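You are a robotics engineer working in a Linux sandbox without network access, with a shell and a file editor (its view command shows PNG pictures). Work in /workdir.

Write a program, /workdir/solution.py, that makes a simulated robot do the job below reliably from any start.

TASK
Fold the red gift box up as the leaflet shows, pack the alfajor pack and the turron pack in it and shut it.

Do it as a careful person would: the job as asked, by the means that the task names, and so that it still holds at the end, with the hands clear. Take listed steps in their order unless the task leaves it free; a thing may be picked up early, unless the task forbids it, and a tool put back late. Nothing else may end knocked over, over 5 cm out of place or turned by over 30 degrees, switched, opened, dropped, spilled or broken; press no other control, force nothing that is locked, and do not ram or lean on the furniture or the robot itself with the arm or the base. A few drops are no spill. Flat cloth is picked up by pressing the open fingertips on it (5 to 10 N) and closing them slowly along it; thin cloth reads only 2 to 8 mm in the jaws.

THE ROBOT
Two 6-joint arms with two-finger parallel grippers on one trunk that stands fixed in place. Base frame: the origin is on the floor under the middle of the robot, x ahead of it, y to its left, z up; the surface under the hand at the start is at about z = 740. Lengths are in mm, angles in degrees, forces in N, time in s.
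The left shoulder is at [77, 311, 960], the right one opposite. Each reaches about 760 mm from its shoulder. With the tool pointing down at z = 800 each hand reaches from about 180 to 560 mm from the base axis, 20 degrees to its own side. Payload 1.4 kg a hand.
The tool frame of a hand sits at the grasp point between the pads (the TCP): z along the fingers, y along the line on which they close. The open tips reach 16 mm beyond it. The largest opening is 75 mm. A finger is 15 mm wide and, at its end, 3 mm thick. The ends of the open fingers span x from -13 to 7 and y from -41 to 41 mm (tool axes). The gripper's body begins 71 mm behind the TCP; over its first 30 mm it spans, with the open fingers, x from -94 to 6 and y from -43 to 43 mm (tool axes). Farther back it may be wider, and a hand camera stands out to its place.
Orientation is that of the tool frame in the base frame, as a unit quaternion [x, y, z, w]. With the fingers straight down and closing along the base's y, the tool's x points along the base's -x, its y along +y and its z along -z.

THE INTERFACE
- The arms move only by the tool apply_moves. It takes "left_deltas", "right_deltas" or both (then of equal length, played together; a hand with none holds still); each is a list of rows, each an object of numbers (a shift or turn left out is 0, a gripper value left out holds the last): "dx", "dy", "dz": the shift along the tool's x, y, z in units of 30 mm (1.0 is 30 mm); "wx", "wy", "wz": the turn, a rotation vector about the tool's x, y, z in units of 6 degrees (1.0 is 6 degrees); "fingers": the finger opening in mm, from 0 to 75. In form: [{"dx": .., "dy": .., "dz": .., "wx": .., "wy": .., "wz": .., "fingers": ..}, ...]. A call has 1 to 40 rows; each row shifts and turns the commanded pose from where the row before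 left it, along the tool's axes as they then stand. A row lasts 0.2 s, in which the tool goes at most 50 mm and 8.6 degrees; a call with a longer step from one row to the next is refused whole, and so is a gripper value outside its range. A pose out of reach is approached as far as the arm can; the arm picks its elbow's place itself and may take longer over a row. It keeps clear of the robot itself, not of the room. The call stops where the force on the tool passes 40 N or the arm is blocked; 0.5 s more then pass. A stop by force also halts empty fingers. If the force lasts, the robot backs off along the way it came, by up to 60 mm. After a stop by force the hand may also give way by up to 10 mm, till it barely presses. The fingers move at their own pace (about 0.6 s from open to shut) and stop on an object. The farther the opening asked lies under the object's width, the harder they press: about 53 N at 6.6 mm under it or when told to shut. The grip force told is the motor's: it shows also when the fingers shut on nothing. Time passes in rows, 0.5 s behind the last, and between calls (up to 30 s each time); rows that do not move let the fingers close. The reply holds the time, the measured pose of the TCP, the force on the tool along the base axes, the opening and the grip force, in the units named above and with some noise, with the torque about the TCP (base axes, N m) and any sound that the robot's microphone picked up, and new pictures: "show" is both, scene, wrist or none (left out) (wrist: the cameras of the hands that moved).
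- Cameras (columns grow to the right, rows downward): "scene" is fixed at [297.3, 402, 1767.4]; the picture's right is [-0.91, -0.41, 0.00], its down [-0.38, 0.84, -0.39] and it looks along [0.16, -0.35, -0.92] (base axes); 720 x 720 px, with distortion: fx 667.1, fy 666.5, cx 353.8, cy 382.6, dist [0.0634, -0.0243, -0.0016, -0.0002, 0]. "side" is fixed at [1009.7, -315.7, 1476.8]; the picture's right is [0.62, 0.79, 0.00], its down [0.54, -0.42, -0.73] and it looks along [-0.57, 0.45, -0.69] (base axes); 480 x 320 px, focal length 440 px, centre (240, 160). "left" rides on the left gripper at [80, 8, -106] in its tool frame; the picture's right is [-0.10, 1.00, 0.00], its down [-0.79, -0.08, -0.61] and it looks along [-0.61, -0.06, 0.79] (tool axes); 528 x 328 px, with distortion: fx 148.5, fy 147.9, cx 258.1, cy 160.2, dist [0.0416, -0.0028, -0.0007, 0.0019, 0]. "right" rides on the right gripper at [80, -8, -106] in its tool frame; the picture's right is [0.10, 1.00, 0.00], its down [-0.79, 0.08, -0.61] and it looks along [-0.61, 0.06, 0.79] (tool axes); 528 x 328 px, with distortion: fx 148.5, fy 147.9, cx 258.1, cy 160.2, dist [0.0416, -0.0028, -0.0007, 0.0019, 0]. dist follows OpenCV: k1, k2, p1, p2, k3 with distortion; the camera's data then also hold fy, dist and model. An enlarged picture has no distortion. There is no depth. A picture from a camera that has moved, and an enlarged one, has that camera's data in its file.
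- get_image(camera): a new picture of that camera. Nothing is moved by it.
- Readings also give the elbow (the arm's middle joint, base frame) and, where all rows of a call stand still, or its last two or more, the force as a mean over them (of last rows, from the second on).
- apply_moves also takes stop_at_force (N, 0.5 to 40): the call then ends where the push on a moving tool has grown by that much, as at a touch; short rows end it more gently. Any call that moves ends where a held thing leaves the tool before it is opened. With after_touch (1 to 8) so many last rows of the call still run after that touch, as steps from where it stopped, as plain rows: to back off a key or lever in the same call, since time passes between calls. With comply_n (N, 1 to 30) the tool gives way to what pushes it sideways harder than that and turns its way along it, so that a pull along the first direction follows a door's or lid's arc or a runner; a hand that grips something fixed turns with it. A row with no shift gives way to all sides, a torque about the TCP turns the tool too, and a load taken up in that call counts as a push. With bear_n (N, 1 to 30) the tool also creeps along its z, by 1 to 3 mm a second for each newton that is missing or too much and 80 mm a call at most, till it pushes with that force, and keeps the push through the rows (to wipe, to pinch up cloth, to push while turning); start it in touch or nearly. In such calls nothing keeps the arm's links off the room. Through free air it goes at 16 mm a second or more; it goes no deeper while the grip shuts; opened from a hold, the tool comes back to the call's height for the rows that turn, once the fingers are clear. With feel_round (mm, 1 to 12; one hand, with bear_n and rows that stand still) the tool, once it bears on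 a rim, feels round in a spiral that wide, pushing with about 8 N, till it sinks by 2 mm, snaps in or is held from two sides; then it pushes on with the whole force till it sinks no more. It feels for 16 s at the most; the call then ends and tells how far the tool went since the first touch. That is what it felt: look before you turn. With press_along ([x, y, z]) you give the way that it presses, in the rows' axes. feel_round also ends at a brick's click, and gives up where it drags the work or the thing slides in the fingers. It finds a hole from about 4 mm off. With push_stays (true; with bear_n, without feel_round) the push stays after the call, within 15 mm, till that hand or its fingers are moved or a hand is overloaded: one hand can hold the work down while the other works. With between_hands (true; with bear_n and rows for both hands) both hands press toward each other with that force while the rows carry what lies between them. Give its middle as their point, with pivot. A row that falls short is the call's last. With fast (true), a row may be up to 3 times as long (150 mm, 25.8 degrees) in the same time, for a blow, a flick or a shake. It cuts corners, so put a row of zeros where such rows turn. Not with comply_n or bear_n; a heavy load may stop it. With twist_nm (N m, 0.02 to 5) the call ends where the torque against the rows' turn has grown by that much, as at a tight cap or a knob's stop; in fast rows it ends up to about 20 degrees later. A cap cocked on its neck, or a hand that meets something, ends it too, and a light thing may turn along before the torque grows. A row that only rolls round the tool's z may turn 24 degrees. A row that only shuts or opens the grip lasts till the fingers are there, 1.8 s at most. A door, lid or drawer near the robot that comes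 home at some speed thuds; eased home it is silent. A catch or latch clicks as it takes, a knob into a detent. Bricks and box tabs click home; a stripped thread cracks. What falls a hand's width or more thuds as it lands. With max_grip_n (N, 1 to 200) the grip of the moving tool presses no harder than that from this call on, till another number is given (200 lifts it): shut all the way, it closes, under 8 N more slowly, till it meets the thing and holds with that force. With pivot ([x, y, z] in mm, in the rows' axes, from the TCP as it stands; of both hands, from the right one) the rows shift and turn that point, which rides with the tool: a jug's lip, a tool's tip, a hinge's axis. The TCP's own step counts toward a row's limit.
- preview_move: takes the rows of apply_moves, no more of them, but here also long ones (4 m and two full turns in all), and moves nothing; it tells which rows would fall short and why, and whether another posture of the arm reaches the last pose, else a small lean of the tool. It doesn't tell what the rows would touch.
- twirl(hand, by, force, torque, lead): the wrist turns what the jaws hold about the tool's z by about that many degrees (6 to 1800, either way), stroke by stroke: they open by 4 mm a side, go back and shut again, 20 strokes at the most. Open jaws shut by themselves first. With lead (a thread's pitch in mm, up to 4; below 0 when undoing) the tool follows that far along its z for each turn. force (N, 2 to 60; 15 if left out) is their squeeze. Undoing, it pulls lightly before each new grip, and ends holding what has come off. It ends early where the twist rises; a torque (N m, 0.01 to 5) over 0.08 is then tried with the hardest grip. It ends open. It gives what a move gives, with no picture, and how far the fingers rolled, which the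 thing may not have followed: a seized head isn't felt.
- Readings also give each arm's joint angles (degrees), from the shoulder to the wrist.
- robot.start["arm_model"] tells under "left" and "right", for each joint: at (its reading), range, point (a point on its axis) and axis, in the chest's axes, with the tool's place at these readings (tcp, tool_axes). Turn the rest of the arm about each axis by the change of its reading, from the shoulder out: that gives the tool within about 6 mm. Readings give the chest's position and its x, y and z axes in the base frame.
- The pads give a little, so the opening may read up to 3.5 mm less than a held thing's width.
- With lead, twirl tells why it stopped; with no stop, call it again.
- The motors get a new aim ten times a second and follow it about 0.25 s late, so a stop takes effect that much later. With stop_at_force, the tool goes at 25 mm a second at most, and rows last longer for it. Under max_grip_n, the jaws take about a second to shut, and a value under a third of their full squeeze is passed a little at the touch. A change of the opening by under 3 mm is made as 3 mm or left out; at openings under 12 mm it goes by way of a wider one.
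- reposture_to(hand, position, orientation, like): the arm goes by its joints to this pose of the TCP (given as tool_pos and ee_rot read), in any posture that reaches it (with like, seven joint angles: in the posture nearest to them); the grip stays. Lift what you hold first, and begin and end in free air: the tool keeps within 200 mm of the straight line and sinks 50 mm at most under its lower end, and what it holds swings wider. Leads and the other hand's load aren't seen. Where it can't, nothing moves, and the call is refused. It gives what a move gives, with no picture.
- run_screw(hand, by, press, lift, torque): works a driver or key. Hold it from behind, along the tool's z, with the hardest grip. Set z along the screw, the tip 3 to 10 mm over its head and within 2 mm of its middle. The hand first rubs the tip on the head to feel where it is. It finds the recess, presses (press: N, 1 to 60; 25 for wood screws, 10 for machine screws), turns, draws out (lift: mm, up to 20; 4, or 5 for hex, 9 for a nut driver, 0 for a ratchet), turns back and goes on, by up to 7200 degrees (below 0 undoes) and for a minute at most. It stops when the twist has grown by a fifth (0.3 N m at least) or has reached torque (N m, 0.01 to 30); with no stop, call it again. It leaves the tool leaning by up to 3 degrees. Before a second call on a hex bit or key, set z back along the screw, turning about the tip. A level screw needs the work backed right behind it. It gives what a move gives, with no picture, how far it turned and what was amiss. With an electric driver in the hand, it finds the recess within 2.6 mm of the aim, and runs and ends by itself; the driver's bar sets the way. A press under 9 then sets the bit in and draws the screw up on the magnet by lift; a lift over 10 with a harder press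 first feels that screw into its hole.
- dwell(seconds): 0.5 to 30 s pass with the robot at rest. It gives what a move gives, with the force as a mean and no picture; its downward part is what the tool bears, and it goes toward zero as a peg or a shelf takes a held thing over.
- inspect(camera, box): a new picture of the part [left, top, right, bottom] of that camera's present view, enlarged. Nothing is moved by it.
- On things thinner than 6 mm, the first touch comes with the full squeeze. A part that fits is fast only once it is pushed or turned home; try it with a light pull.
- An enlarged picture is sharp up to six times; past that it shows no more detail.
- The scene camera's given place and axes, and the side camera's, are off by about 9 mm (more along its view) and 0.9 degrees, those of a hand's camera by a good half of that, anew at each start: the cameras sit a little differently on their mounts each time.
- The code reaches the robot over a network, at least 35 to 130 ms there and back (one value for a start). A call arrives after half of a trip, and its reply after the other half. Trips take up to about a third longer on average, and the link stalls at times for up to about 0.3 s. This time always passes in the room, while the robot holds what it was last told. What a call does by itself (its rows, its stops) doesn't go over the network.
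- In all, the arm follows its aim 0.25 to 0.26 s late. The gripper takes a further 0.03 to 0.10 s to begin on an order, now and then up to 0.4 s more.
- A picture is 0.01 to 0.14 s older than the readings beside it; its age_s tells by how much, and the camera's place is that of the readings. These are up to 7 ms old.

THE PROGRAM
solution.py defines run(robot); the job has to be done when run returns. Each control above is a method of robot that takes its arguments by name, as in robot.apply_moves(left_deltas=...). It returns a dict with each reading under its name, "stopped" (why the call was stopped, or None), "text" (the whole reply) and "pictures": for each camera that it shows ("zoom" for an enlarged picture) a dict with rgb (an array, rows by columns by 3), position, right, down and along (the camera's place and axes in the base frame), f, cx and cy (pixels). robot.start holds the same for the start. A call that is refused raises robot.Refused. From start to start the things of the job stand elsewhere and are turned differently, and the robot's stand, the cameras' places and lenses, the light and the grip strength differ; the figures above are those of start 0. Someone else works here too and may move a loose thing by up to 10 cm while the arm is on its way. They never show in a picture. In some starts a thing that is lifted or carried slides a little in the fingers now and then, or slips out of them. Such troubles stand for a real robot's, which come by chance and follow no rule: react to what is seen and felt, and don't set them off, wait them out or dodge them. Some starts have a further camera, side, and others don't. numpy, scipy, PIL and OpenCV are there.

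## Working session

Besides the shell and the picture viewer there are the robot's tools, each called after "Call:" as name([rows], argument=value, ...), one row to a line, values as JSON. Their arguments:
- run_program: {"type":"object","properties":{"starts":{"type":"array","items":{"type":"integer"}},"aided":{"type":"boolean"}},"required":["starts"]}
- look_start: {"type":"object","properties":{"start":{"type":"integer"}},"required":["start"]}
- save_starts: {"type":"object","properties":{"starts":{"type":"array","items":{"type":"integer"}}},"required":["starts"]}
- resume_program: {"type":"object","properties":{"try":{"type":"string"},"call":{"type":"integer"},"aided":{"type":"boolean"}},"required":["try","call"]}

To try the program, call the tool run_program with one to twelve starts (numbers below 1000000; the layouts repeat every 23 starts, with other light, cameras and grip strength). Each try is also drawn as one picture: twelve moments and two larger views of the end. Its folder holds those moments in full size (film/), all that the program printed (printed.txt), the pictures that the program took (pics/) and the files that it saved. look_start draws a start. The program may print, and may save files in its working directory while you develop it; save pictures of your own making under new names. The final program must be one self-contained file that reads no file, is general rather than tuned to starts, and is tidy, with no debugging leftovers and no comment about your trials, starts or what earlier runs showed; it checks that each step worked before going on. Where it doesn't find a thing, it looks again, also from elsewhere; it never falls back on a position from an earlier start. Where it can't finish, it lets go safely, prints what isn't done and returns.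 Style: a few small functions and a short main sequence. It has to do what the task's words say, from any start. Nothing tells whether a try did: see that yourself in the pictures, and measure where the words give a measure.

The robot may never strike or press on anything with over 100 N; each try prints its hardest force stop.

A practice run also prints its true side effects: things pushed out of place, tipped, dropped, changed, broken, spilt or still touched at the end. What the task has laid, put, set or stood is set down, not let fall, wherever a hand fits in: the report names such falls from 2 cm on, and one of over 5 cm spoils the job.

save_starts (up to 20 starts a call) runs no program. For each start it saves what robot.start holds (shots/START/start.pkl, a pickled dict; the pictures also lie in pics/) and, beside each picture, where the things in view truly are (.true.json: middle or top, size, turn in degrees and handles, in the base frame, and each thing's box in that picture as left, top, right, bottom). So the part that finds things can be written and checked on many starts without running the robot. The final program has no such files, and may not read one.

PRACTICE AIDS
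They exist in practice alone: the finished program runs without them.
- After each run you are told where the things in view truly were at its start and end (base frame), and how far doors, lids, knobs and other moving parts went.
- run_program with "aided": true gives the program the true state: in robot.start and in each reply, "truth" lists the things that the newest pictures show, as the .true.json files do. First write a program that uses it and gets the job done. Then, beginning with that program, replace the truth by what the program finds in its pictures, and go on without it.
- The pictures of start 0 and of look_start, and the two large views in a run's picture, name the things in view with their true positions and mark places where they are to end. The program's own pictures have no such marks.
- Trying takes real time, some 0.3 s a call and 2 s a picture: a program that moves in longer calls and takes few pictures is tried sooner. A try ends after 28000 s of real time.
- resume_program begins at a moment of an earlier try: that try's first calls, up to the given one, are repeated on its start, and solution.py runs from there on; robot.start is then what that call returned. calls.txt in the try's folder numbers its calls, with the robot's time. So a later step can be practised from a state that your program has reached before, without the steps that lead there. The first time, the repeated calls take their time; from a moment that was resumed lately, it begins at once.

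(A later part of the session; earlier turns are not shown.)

View /workdir/v/m.png

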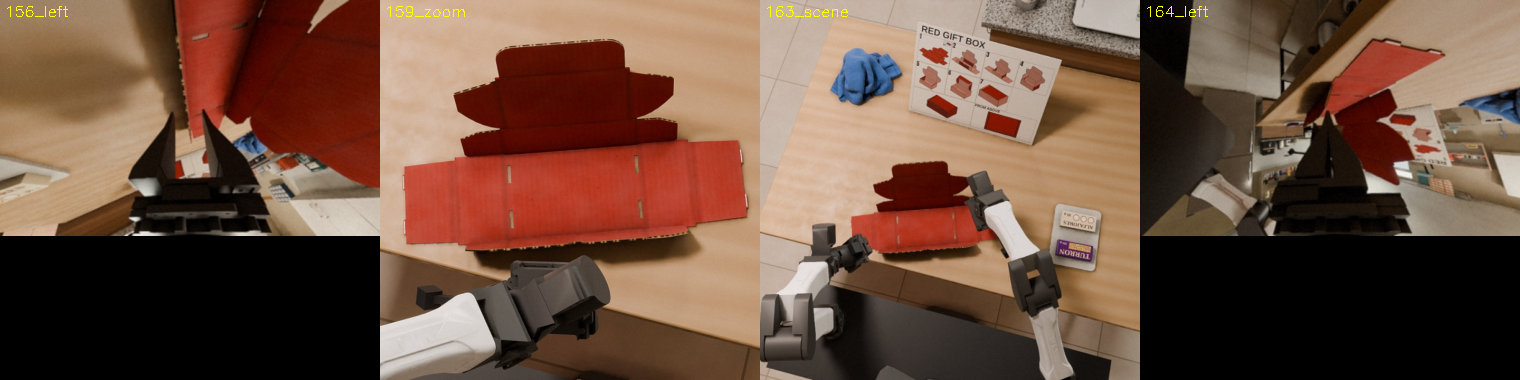

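```bash
cd /workdir && ls && wc -l src/*.py && cat src/a_geo.py src/c_arm.py
```

```text
build.py
cal0.pkl
cal13.pkl
cal18.pkl
clear_rows.pkl
dev.py
exp.py
fake.py
fitclear.py
fitclear2.py
fitk.py
kin.py
lg.sh
lib0.py
load.py
montage.py
pics
runs
shots
solution.py
src
start0
t.py
t1.py
t10.py
t11.py
t12.py
t13.py
t14.py
t15.py
t2.py
t3.py
t4.py
t5.py
t6.py
t7.py
t8.py
t9.py
util.py
v
vis.py
  115 src/a_geo.py
  167 src/b_vis.py
  182 src/c_arm.py
  185 src/d_job.py
  302 src/e_fold.py
   49 src/z_main.py
 1000 total
"""Fold the red gift box as its leaflet shows, pack the alfajor and the turron in it and shut it."""
from itertools import product, zip_longest
from typing import NamedTuple

import cv2
import numpy as np
from scipy.ndimage import map_coordinates
from scipy.optimize import least_squares
from scipy.signal import fftconvolve
from scipy.spatial.transform import Rotation

TABLE = 740.0
CARD = 3.0
X, Y, Z = np.eye(3)


class Failed(Exception):
    """A step did not work and the job cannot go on."""


# ---------------------------------------------------------------- poses (4 x 4 matrices, mm and degrees)

def sin(degrees):
    return np.sin(np.radians(degrees))


def cos(degrees):
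    return np.cos(np.radians(degrees))


def unit(v):
    return np.asarray(v, float) / np.linalg.norm(v)


def pose(shift=(0, 0, 0), turn=(0, 0, 0)):
    T = np.eye(4)
    T[:3, :3] = cv2.Rodrigues(np.radians(np.asarray(turn, float)))[0]
    T[:3, 3] = shift
    return T


def about(point, turn):
    """A turn round an axis through the point."""
    return pose(point, turn) @ pose(-np.asarray(point, float))


def on_table(x, y, yaw):
    return pose((x, y, TABLE), yaw * Z)


def place(T, points):
    return np.asarray(points, float) @ T[:3, :3].T + T[:3, 3]


def step(A, B):
    """Shift and turn from A to B, in A's axes."""
    D = inv(A) @ B
    return D[:3, 3], Rotation.from_matrix(D[:3, :3]).as_rotvec(degrees=True)


def yaw_of(T):
    return np.degrees(np.arctan2(T[1, 0], T[0, 0]))


def wrap(angle):
    return (angle + 180) % 360 - 180


inv = np.linalg.inv


# ---------------------------------------------------------------- the box
# Box axes: origin under the middle of the floor, x along its length, y toward the lid, z up.
# A panel is (parent, point on its crease, way it points when flat, outline on the flat blank).

def mirrored(half):
    return half + [(-x, y) for x, y in reversed(half)]


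def make_panels():
    wall = [(90.8, 59), (90.8, 124)]
    ear = [(90, 62.7), (144.7, 62.7), (144.7, 105.8), (120.3, 119.7), (90, 121.8)]
    wing = [(82, 125.8), (96, 130.5), (109.4, 138.2), (123.5, 153.6), (137.4, 176), (137.4, 212), (82, 231.3)]
    panels = {
        "floor": (None, (0, 0), Y, mirrored([(93.2, -59), (93.2, 59)])),
        "front": ("floor", (0, -59), -Y, mirrored([(x, -y) for x, y in wall] + [(10.6, -124), (7.5, -116.5), (1, -113.5)])),
        "back": ("floor", (0, 59), Y, mirrored(wall)),
        "lid": ("back", (0, 124.2), Y, mirrored([(82.4, 124.2), (82.4, 238.8)])),
        "flap": ("lid", (0, 239), Y, mirrored([(77.1, 239), (77.1, 275), (74.3, 286), (66.5, 293.8), (54.5, 296.4)])),
    }
    for name, s in (("left", -1), ("right", 1)):
        for part, parent, crease, outline in (
                ("front ear", "front", 90, [(x, -y) for x, y in ear]),
                ("back ear", "back", 90, ear),
                ("outer", "floor", 93.2, [(93.2, -60.3), (158.6, -60.3), (158.6, 60.3), (93.2, 60.3)]),
                ("top", name + " outer", 158.3, [(158.3, -56.4), (165.1, -56.1), (165.1, 56.1), (158.3, 56.4)]),
                ("inner", name + " top", 165.1, [(165.1, -56.1), (228, -53), (228, 53), (165.1, 56.1)]),
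                ("wing", "lid", 82, wing)):
            panels[f"{name} {part}"] = (parent, (s * crease, 0), s * X, [(s * x, y) for x, y in outline])
    return panels


PANELS = make_panels()
OUTLINES = {name: np.array([(x, y, CARD / 2) for x, y in panel[3]]) for name, panel in PANELS.items()}
BLANK = np.concatenate(list(OUTLINES.values()))


def fold(box, angles):
    """Where each panel of the flat blank gets to, with the box at this pose and these creases bent."""
    frames = {None: box}
    for name, (parent, crease, way, _) in PANELS.items():
        frames[name] = frames[parent]
        if angles.get(name):
            frames[name] = frames[parent] @ about((*crease, CARD / 2), angles[name] * np.array([way[1], -way[0], 0]))
    return frames


# ---------------------------------------------------------------- the arms

LINKS = np.array([(20, 0, 0), (0, 0, 264), (-60, 0, 245), (0, 0, 74), (0, 0, 0), (44, 0, 166.3)])
AXES = np.array([Z, Y, Y, Y, X, Z])
LIMITS = np.array([(-148, -88, 30, -88, -88, -118), (148, 118, 175, 88, 88, 118)])
SPRINGS = np.array([235, 265, 235, 18.5, 18.5, 18.5]) * 1e3  # N mm per radian
UNREAD_SPRINGS = np.repeat([1100e3, 250e3], 3)  # the part of that give which the readings do not show
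ERROR_SIZES = np.repeat([3, 3, 20, 2, 6, 1], 3)  # of the joints' zeros, the shoulder's pose and the camera's mount
SLOW, STEADY, FAST = 6, 25, 100  # mm a row


class Goal(NamedTuple):
    """A true pose of the tool, the fingers' opening, and the force that the tips are to put on something at this y of the tool."""
    pose: np.ndarray
    fingers: float = None
    force: np.ndarray = np.zeros(3)
    finger: float = 0


def tool(tip, along, bulge, finger=0):
    """The tool with its tip at a point; finger is the y of that point on the tool, bulge the way its body stands out."""
    z = unit(along)
    y = unit(np.cross(bulge, z))
    T = pose(tip)
    T[:3, :3] = np.c_[np.cross(y, z), y, z]
    return T @ pose((-1, -finger, -16))


def tip_height(T, opening):
    corners = [(x, y * (opening / 2 + 2.5), 16) for x in (-5, 7) for y in (-1, 1)]
    return place(T, corners)[:, 2].min() - TABLE


def resting(T, opening, height):
    """The pose shifted so that the lowest corner of the fingertips is this high above the table."""
    return pose((height - tip_height(T, opening)) * Z) @ T


def raised(T, by):
    return pose(by * Z) @ T


class Arm:
    """An arm's kinematics, with the errors by which its true poses differ from the ones it reads."""

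    def __init__(self, name, side):
        self.name, self.side = name, side
        self.shoulder = np.array([60, 300 * side, 960])
        self.errors = np.zeros(18)
        self.drop = 0
        self.command = self.read = self.force = self.opening = None

    def take(self, reading):
        self.read = pose(reading[self.name + "_tool_pos"])
        self.read[:3, :3] = Rotation.from_quat(reading[self.name + "_ee_rot"]).as_matrix()
        self.force = np.array(reading[self.name + "_contact_force"])
        self.opening = reading[self.name + "_gripper_width"]

    def chain(self, joints):
        """The frames of the six joints and of the tool."""
        frames = [pose(self.shoulder)]
        for angle, axis, link in zip(joints, AXES, LINKS):
            frames.append(frames[-1] @ pose(turn=angle * axis) @ pose(link))
        return frames

    def joints(self, T):
        """The joint angles that give this pose; not numbers if it is out of reach."""
        wrist = place(T, -LINKS[5]) - self.shoulder
        bearing = np.degrees(np.arctan2(wrist[1], wrist[0]))
        pitch, roll, spin = Rotation.from_matrix((pose(turn=-bearing * Z) @ T)[:3, :3]).as_euler("YXZ", degrees=True)
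        pitch = (pitch + 30) % 360 - 30
        out, up = np.hypot(*wrist[:2]) - 20 - 74 * sin(pitch), wrist[2] - 74 * cos(pitch)
        upper, fore = np.linalg.norm(LINKS[1:3], axis=1)
        bend = (out ** 2 + up ** 2 - upper ** 2 - fore ** 2) / (2 * upper * fore)
        bend = np.arccos(bend) if abs(bend) < 1 else np.nan
        lift = np.degrees(np.arctan2(out, up) - np.arctan2(fore * np.sin(bend), upper + fore * np.cos(bend)))
        elbow = np.degrees(bend + np.arctan2(60, 245))
        return np.array([bearing, lift, elbow, pitch - lift - elbow, roll, spin])

    def base(self):
        return pose(self.errors[6:9] - self.drop * Z) @ about(self.shoulder, self.errors[9:12])

    def give(self, joints, force, springs, finger=0):
        """How far the soft joints give to a force on the fingertips."""
        *frames, end = self.chain(joints)
        levers = [np.cross(F[:3, :3] @ axis, place(end, (0, finger, 16)) - F[:3, 3]) for F, axis in zip(frames, AXES)]
        return np.degrees(np.array(levers) @ force / springs)

    def true(self, read=None, force=np.zeros(3)):
        joints = self.joints(self.read if read is None else read) + self.errors[:6]
        return self.base() @ self.chain(joints + self.give(joints, force, UNREAD_SPRINGS))[-1]

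    def aim(self, goal):
        """The joint angles to ask for, with the lead that the goal's force needs."""
        joints = self.joints(inv(self.base()) @ goal.pose)
        return joints if np.isnan(joints).any() else joints - self.errors[:6] + self.give(joints, goal.force, SPRINGS, goal.finger)

    def room(self, goal):
        """The degrees that the joints have left at this goal."""
        joints = self.aim(goal)
        return np.nan_to_num(np.minimum(joints - LIMITS[0], LIMITS[1] - joints).min(), nan=-90)

    def rows(self, goal, count):
        """Rows that take the command to the goal, by the joints."""
        if self.room(goal) < 0:
            raise Failed(f"the {self.name} hand cannot reach {goal.pose[:3, 3].round()}")
        poses = [self.chain(q)[-1] for q in np.linspace(self.joints(self.command), self.aim(goal), count + 1)]
        steps = [step(A, B) for A, B in zip(poses, poses[1:])]
        fingers = {} if goal.fingers is None else {"fingers": float(goal.fingers)}
        return [dict(zip(("dx", "dy", "dz", "wx", "wy", "wz"), np.r_[shift / 30, turn / 6].tolist()), **fingers)
                for shift, turn in steps], poses[-1]

    def row_count(self, goal, pace):
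        rows, _ = self.rows(goal, 4)
        sizes = np.linalg.norm(np.array([list(row.values())[:6] for row in rows]).reshape(-1, 2, 3), axis=2) * (30, 6)
        return max(1, int(np.ceil(4 * (sizes / (pace, np.interp(pace, (SLOW, STEADY, FAST), (4, 7, 20)))).max() - 0.01)))

    def parked(self):
        return Goal(tool((230, 480 * self.side, 965), -Z, (cos(50), self.side * sin(50), 0)))


class Rig:
    """Both arms and the cameras."""

    def __init__(self, robot):
        self.robot = robot
        self.arms = self.left, self.right = Arm("left", 1), Arm("right", -1)
        self.scene_pose = None
        self.take(robot.start, rebase=True)

    def take(self, reading, rebase=False):
        for arm in self.arms:
            arm.take(reading)
            if rebase:
                arm.command = arm.read

    def move(self, paths, pace=STEADY, **options):
        """Take the arms through their goals, in step with each other. Returns what the robot said."""
        rows = {arm: [] for arm in paths}
        for goals in zip_longest(*paths.values()):
            legs = [(arm, goal) for arm, goal in zip(paths, goals) if goal]
            count = max(arm.row_count(goal, pace) for arm, goal in legs)
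            for arm, goal in legs:
                more, arm.command = arm.rows(goal, count)
                rows[arm] += more
        total = max(map(len, rows.values()))
        said = ""
        for first in range(0, total, 40):
            deltas = {arm.name + "_deltas": (rows[arm] + [{"dx": 0}] * total)[first:min(first + 40, total)] for arm in paths}
            reply = self.robot.apply_moves(**deltas, fast=pace > STEADY, **options)
            said += reply["text"]
            short = reply["stopped"] or "short by" in reply["text"]
            self.take(reply, rebase=short)
            dev.moved(self, paths, reply)  #D
            if short:
                raise Failed("a move was cut short: " + (reply["stopped"] or "a pose was out of reach"))
        return said

    def wait(self, seconds):
        self.take(self.robot.dwell(seconds=seconds))

    def picture(self, camera):
        """A view with the pose that the robot states for it."""
        reply = self.robot.get_image(camera=camera)
        dev.saw(reply)  #D
        return View(reply["pictures"][camera])

    def scene_view(self):
        view = self.picture("scene")
        view.pose = self.scene_pose
        return view

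    def hand_view(self, arm):
        view = self.picture(arm.name)
        view.pose = camera_pose(arm, arm.read, view.pose)
        return view


def camera_pose(arm, read, stated):
    return arm.true(read) @ inv(read) @ stated @ pose(arm.errors[12:15], arm.errors[15:])
```

```bash
cd /workdir && cat src/b_vis.py src/d_job.py
```

```text
# ---------------------------------------------------------------- seeing

class View:
    """A picture with its camera's lens and stated pose."""

    def __init__(self, picture):
        self.rgb = cv2.GaussianBlur(np.asarray(picture["rgb"], np.float32), (0, 0), 0.6)
        r, g, b = np.moveaxis(self.rgb, 2, 0)
        self.red = (r - g) / (r + g + 20)
        self.warm = (r - b) / (r + b + 20)
        self.focal = np.array([picture["f"], picture.get("fy", picture["f"])])
        self.centre = np.array([picture["cx"], picture["cy"]])
        self.dist = picture.get("dist", np.zeros(5))
        self.pose = pose(picture["position"])
        self.pose[:3, :3] = Rotation.from_matrix(np.c_[picture["right"], picture["down"], picture["along"]]).as_matrix()

    def project(self, points):
        d = (np.asarray(points, float) - self.pose[:3, 3]) @ self.pose[:3, :3]
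        x, y = np.moveaxis(d[..., :2] / np.maximum(d[..., 2:], 1), -1, 0)
        k1, k2, p1, p2, k3 = self.dist
        r2 = np.minimum(x * x + y * y, 6)
        k = 1 + k1 * r2 + k2 * r2 ** 2 + k3 * r2 ** 3
        bent = [x * k + 2 * p1 * x * y + p2 * (r2 + 2 * x * x), y * k + p1 * (r2 + 2 * y * y) + 2 * p2 * x * y]
        return self.centre + self.focal * np.stack(bent, -1)

    def cover(self, frames):
        """The pixels that the card would cover."""
        mask = np.zeros(self.red.shape, np.float32)
        for name, outline in OUTLINES.items():
            ring = np.linspace(outline, np.roll(outline, -1, 0), 6, axis=1).reshape(-1, 3)
            pixels = np.clip(self.project(face(self, frames[name], ring)), -2000, 2000)
            cv2.fillPoly(mask, [np.int32(pixels * 16)], 1, shift=4)
        return mask


def sample(image, pixels):
    return map_coordinates(image, [pixels[..., 1], pixels[..., 0]], order=1, cval=np.nan)


def face(view, frame, points):
    """Points of a panel, on the face that the camera sees."""
    normal = frame[:3, 2]
    return place(frame, points) + normal * CARD / 2 * np.sign((view.pose[:3, 3] - place(frame, points[0])) @ normal)


def rim_points(outline, spacing=5):
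    """Points along a panel's edges, each with the way along the edge and the way out of the panel."""
    rows = []
    for a, b in zip(outline, np.roll(outline, -1, 0)):
        along, out = unit(b - a), np.cross(unit(b - a), Z)
        out *= np.sign(out @ (a - outline.mean(0)))
        rows += [(a + along * s, along, out) for s in np.arange(3, np.linalg.norm(b - a) - 2.9, spacing)]
    return np.array(rows)


RIMS = {name: rim_points(outline) for name, outline in OUTLINES.items()}


def rim_pixels(view, frames, shift=None):
    """The picture's places of all rim points; shift moves them a millimetre along (1) or out of (2) their edge."""
    return view.project(np.concatenate(
        [face(view, frames[name], rim[:, 0] + (rim[:, shift] if shift else 0)) for name, rim in RIMS.items()]))


def find_edges(view, frames, reach):
    """For the rim points on the card's silhouette: where red ends, looking across the edge by reach pixels."""
    at = rim_pixels(view, frames)
    across = (rim_pixels(view, frames, 1) - at)[:, ::-1] * (1, -1)
    across /= np.linalg.norm(across, axis=1, keepdims=True) + 1e-9
    across *= np.sign(((rim_pixels(view, frames, 2) - at) * across).sum(1, keepdims=True))
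    cover = view.cover(frames)
    free = (sample(cover, at + 2.5 * across) < 0.2) & (sample(cover, at + 5 * across) < 0.2)
    offsets = np.arange(-reach - 2, reach + 2.1, 0.5)
    line = at[:, None] + offsets[:, None] * across[:, None]
    red, warm = sample(view.red, line), sample(view.warm, line)
    drop = np.nan_to_num(red[:, :-8] - red[:, 8:]) * (red[:, :-8] > 0.25) * (red[:, 8:] < 0.25) * (warm[:, 8:] > 0.06)
    window = drop.argmax(1)[:, None] + np.arange(8)
    slope = np.take_along_axis(np.nan_to_num(red[:, :-1] - red[:, 1:]), window, 1).clip(1e-4) ** 2
    found = ((offsets[window] + 0.25) * slope).sum(1) / slope.sum(1)
    return at + found[:, None] * across, across, free & (drop.max(1) > 0.15)


def fit_edges(views, model, x, spread, reaches=(14, 7, 3, 2)):
    """Adjust x, held near its start by spread, till the card's outline fits the views.

    model(x) gives the panels' frames and may set the views' poses. Returns x and the edge points that fit in each view.
    """
    def misses(x):
        frames = model(x)
        return [((rim_pixels(view, frames) - at) * across).sum(1)[ok] for view, (at, across, ok) in zip(views, edges)]

    start = np.array(x, float)
    for reach in reaches:
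        frames = model(x)
        edges = [find_edges(view, frames, reach) for view in views]
        soft = reach / 5

        def cost(x):
            miss = np.concatenate(misses(x))
            return np.r_[np.sign(miss) * soft * np.sqrt(np.log1p((miss / soft) ** 2)), (x - start) / spread]

        x = least_squares(cost, x, x_scale=spread, max_nfev=12).x
    return x, [int((abs(miss) < 1).sum()) for miss in misses(x)]


GRID = 4.0
PLAN = np.stack(np.meshgrid(np.arange(0, 1000, GRID), np.arange(-600, 700, GRID), indexing="ij"), -1)


def from_above(view, image, height=0):
    """The image laid out over PLAN, at a height above the table."""
    return sample(image, view.project(np.dstack([PLAN, np.full(PLAN.shape[:2], TABLE + height)])))


def best_match(evidence, outlines_at, yaws):
    """The pose on the table at which some outlines hold the most evidence; outlines_at(yaw) gives them about the origin."""
    best = (-np.inf, None)
    for yaw in yaws:
        shape = np.zeros((201, 201), np.float32)
        for outline in outlines_at(yaw):
            cv2.fillPoly(shape, [np.int32(outline[:, 1::-1] / GRID + 100.5)], 1)
        score = fftconvolve(evidence, shape[::-1, ::-1], "same")
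        if score.max() > best[0]:
            best = (score.max(), on_table(*PLAN[np.unravel_index(score.argmax(), score.shape)], yaw))
    return best[1]


def match_box(view, near, angles, yaws):
    """Roughly where the box stands, from the red that a view shows; near is a first guess, for the perspective."""
    def outlines_at(yaw):
        frames, eye = fold(on_table(*near[:2, 3], yaw), angles), view.pose[:3, 3]
        rays = [place(frames[name], outline) - eye for name, outline in OUTLINES.items()]
        return [eye + ray * (TABLE - eye[2]) / ray[:, 2:] - near[:3, 3] for ray in rays]

    red = np.nan_to_num(from_above(view, view.red))
    return best_match(np.where(red > 0.28, 1.0, np.where(red > 0.03, -1.0, 0.0)), outlines_at, yaws)


def find_blank(view):
    """The flat blank's pose as this view has it, and the camera's true pose beside it."""
    box = match_box(view, on_table(0, 0, 0), {}, range(0, 360, 4))
    frames, stated = fold(box, {}), view.pose

    def model(x):
        view.pose = stated @ pose(x[:3], x[3:])
        return frames

    _, (points,) = fit_edges([view], model, np.zeros(6), np.array([30, 30, 30, 6, 6, 6]))
    seen, view.pose = view.pose, stated
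    return (box, seen) if points > 80 else (None, None)


def free_room(view, box):
    """The bare table round the flat blank: its near edge (x), its far end (x) and its right end (y)."""
    card = from_above(view, view.cover(fold(box, {}))) > 0
    beside = cv2.dilate(np.uint8(card), np.ones((15, 15))).astype(bool) & ~card
    red, warm = from_above(view, view.red), from_above(view, view.warm)
    other = (abs(red - np.nanmedian(red[beside])) > 0.07) | (abs(warm - np.nanmedian(warm[beside])) > 0.09)
    other = cv2.morphologyEx(np.uint8(other & ~card), cv2.MORPH_OPEN, np.ones((3, 3)))
    xs, ys = PLAN[:, 0, 0], PLAN[0, :, 1]
    x, y, _ = place(box, (0, 50, 0))
    near = max(xs[(xs < x) & (other[:, abs(ys - y + 100) < 300].mean(1) > 0.35)], default=x - 200)
    far = min(xs[(xs > x + 150) & (other[:, abs(ys - y - 50) < 200].mean(1) > 0.08)], default=x + 250)
    right = max(ys[(ys < y - 150) & (other[(xs > near + 30) & (xs < far - 50)].sum(0) > 5)], default=y - 250)
    return near, far, right


# ---------------------------------------------------------------- keeping track of the box

class Job:
    """The robot, and what is known of the box and of the room round it."""

    def __init__(self, robot):
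        self.rig = Rig(robot)
        self.box = None
        self.angles = {}
        self.near = self.far = self.right = None


def fit_box(views, box, angles, free, spread, reaches):
    """The box's pose and the angles of its free creases that fit the views, and how many edge points agree."""
    def state(x):
        return box @ pose((x[0], x[1], 0), x[2] * Z), {**angles, **dict(zip(free, x[3:]))}

    start = [0, 0, 0] + [angles.get(name, 0) for name in free]
    x, points = fit_edges(views, lambda x: fold(*state(x)), start, np.array([spread, spread, spread / 3] + [15] * len(free)), reaches)
    return *state(x), sum(points)


def locate(job, arms=(), free=()):
    """Look where the box is and how far some creases are bent; returns how far it lay from where it was thought to be."""
    before, view = job.box, job.rig.scene_view()
    guesses = (before, match_box(view, before, job.angles, yaw_of(before) + np.arange(-60, 61, 4)))
    fits = [fit_box([view], box, job.angles, free, 10, (10, 5, 2)) for box in guesses]
    job.box, job.angles, points = max(fits, key=lambda fit: fit[2])
    dev.log("  scene fit", job.box[:2, 3], round(yaw_of(job.box), 1), [f[2] for f in fits], {k: round(job.angles[k]) for k in free})  #D
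    if arms:
        views = [job.rig.hand_view(arm) for arm in arms]
        job.box, job.angles, more = fit_box(views, job.box, job.angles, free, 2, (5, 3, 2))
        points += more
        dev.log("  hand fit", job.box[:2, 3], round(yaw_of(job.box), 1), more, {k: round(job.angles[k]) for k in free})  #D
    if points < 30:
        raise Failed("the box is not to be seen")
    return np.linalg.norm(place(before, OUTLINES["floor"]) - place(job.box, OUTLINES["floor"]), axis=1).max()


def park(job, *arms):
    paths = {arm: [Goal(raised(arm.true(), max(0, 110 - tip_height(arm.true(), 0)))), arm.parked()] for arm in arms}
    job.rig.move(paths, FAST)


def within_reach(arm, paths, enough=12):
    """The first of these paths for which the joints have enough room, else the one with the most."""
    best = (-np.inf, None)
    for path in paths:
        best = max(best, (min(map(arm.room, path)), path), key=lambda rated: rated[0])
        if best[0] >= enough:
            break
    return best[1]


def survey(job):
    """Find the blank and the bare table round it."""
    rig = job.rig
    park(job, *rig.arms)
    view = rig.picture("scene")
    job.box, rig.scene_pose = find_blank(view)
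    if job.box is None:
        raise Failed("the flat box is not to be seen")
    view.pose = rig.scene_pose
    job.near, job.far, job.right = free_room(view, job.box)
    dev.log("box", job.box[:2, 3], round(yaw_of(job.box)), "room", job.near, job.far, job.right)  #D


def viewpoint(arm, target, forward, sideways, spin):
    """A pose from which the hand's camera sees the target; the leans and the spin count from the way out of the shoulder."""
    out = unit((target - arm.shoulder) * (1, 1, 0))
    T = pose(turn=arm.side * sideways * out + forward * np.cross(out, Z)) @ pose(turn=arm.side * spin * Z) @ tool((0, 0, 0), -Z, out)
    sight = T[:3, :3] @ (-0.6, 0, 0.8)
    T[:3, 3] = target + 120 * Z - 130 * sight * (1, 1, 0)
    return within_reach(arm, [[Goal(pose(-back * out) @ T, 75)] for back in range(0, 400, 20)], 6)[0]


def calibrate(job, arm):
    """Work out an arm's errors from its camera's views of the flat blank."""
    rig, shots = job.rig, []
    for lean in ((0, 0, 0), (0, -38, -10), (20, -30, -70), (30, 0, -40), (25, 15, 30), (0, 25, 85), (-5, -15, 50)):
        goal = viewpoint(arm, np.maximum(place(job.box, (0, 50, 0)), (430, 0, 0)), *lean)
        rig.move({arm: [goal, goal]}, FAST)
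        view = rig.picture(arm.name)
        shots.append((view, arm.read, view.pose))
    park(job, arm)
    if locate(job) > 2:
        return False
    frames = fold(job.box, {})

    def model(errors):
        arm.errors = errors
        for view, read, stated in shots:
            view.pose = camera_pose(arm, read, stated)
        return frames

    arm.errors, points = fit_edges([shot[0] for shot in shots], model, np.zeros(18), ERROR_SIZES, (28, 20, 12, 6, 3, 2))
    dev.log("calibrated", arm.name, arm.errors, points)  #D
    return min(points) > 50


def learn_arms(job):
    for arm in job.rig.arms:
        if not any(calibrate(job, arm) for _ in range(3)):
            raise Failed(f"the {arm.name} hand's camera does not agree with the arm")


# ---------------------------------------------------------------- sliding the flat blank

HUB = np.array([0, 52, 0])  # the blank lies within 252 mm of this point
SPOTS = [(s * x, y, 0) for s in (-1, 1) for x, y in ((196, 0), (126, 0), (116, -90), (116, 90), (108, 190), (45, 267), (55, -92), (45, 180))]


def pressing(arm, point, force):
    """The shut fingertips on the card at this point, leaning as the reach asks."""
    out = (point - arm.shoulder) * (1, 1, 0)
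    lean = np.interp(np.linalg.norm(out), (400, 640), (0, 45))
    return Goal(resting(tool(point, sin(lean) * unit(out) - cos(lean) * Z, out), 0, CARD), 0, force)


def press(job, goals, height=CARD):
    """Set the fingertips down on something this high and press; the touch tells how far off each arm's height is."""
    job.rig.move({arm: [Goal(raised(goal.pose, 6), goal.fingers)] for arm, goal in goals.items()})
    job.rig.move({arm: [Goal(goal.pose), goal] for arm, goal in goals.items()}, 10)
    for arm in goals:
        arm.drop += tip_height(arm.true(force=arm.force), arm.opening) - height
        dev.log("  drop", arm.name, round(arm.drop, 1))  #D


def slide_course(job, target):
    """Poses for the blank: to where it has room to turn, round, and on to the target."""
    start, turn = job.box, wrap(yaw_of(target) - yaw_of(job.box))
    hub = place(target, HUB)
    if abs(turn) > 25:
        hub[:2] = min(hub[0], job.far - 258), max(hub[1], job.right + 258)
    stops = [np.r_[place(start, HUB)[:2], 0], np.r_[hub[:2], 0], np.r_[hub[:2], turn], np.r_[place(target, HUB)[:2], turn]]
    course = [x for a, b in zip(stops, stops[1:]) for x in np.linspace(a, b, 1 + round(abs((b - a) / (20, 20, 6)).max()))[1:]]
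    return [start] + [on_table(x, y, yaw_of(start) + yaw) @ pose(-HUB) for x, y, yaw in course]


def best_stroke(job, course):
    """The two spots by which the hands can take the blank farthest along its course, as their tracks."""
    tracks = [np.array([place(box, spot) for box in course]) for spot in SPOTS]

    def can_press(arm, track):
        reach = np.linalg.norm((track - arm.shoulder)[:, :2], axis=1)
        return (reach > 200) & (reach < 640) & (track[:, 0] > max(job.near + 20, 230))

    def merit(pair):
        left, right = pair
        apart = np.linalg.norm(left[0] - right[0])
        good = can_press(job.rig.left, left) & can_press(job.rig.right, right) & (left[:, 1] - right[:, 1] > 110)
        return int(np.cumprod(good).sum()) * (apart > 290), apart

    pair = max(((left, right) for left in tracks for right in tracks), key=merit)
    return [track[:merit(pair)[0]] for track in pair]


def slide_blank(job, target):
    """Slide the flat blank to the target under the fingertips of both hands."""
    rig = job.rig
    for _ in range(8):
        locate(job)
        course = slide_course(job, target)
        shift, turn = step(job.box, target)
        if np.linalg.norm(shift) < 22 and abs(turn[2]) < 7:
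            return
        tracks = dict(zip(rig.arms, best_stroke(job, course)))
        count = len(tracks[rig.left])
        dev.log("stroke", count, "of", len(course), [place(inv(job.box), t[:1]) for t in tracks.values()])  #D
        if count < 2:
            break
        rig.move({arm: [Goal(raised(pressing(arm, track[0], 0).pose, height), 0) for height in (90, 25)] for arm, track in tracks.items()}, FAST)
        if locate(job) < 12:
            press(job, {arm: pressing(arm, track[0], -8 * Z) for arm, track in tracks.items()})
            rig.move({arm: [pressing(arm, b, 4 * unit(b - a) - 8 * Z) for a, b in zip(track, track[1:])] for arm, track in tracks.items()})
            job.box = course[count - 1]
        rig.move({arm: [Goal(raised(arm.true(), height)) for height in (10, 90)] for arm in rig.arms})
    raise Failed("the flat box could not be slid into reach")


def lay_out(job):
    """Lay the blank with its lid to the left, where each hand gets at one of the long walls."""
    slide_blank(job, on_table(min(max(400, job.near + 125), job.far - 245), max(90, job.right + 165), 10))
```

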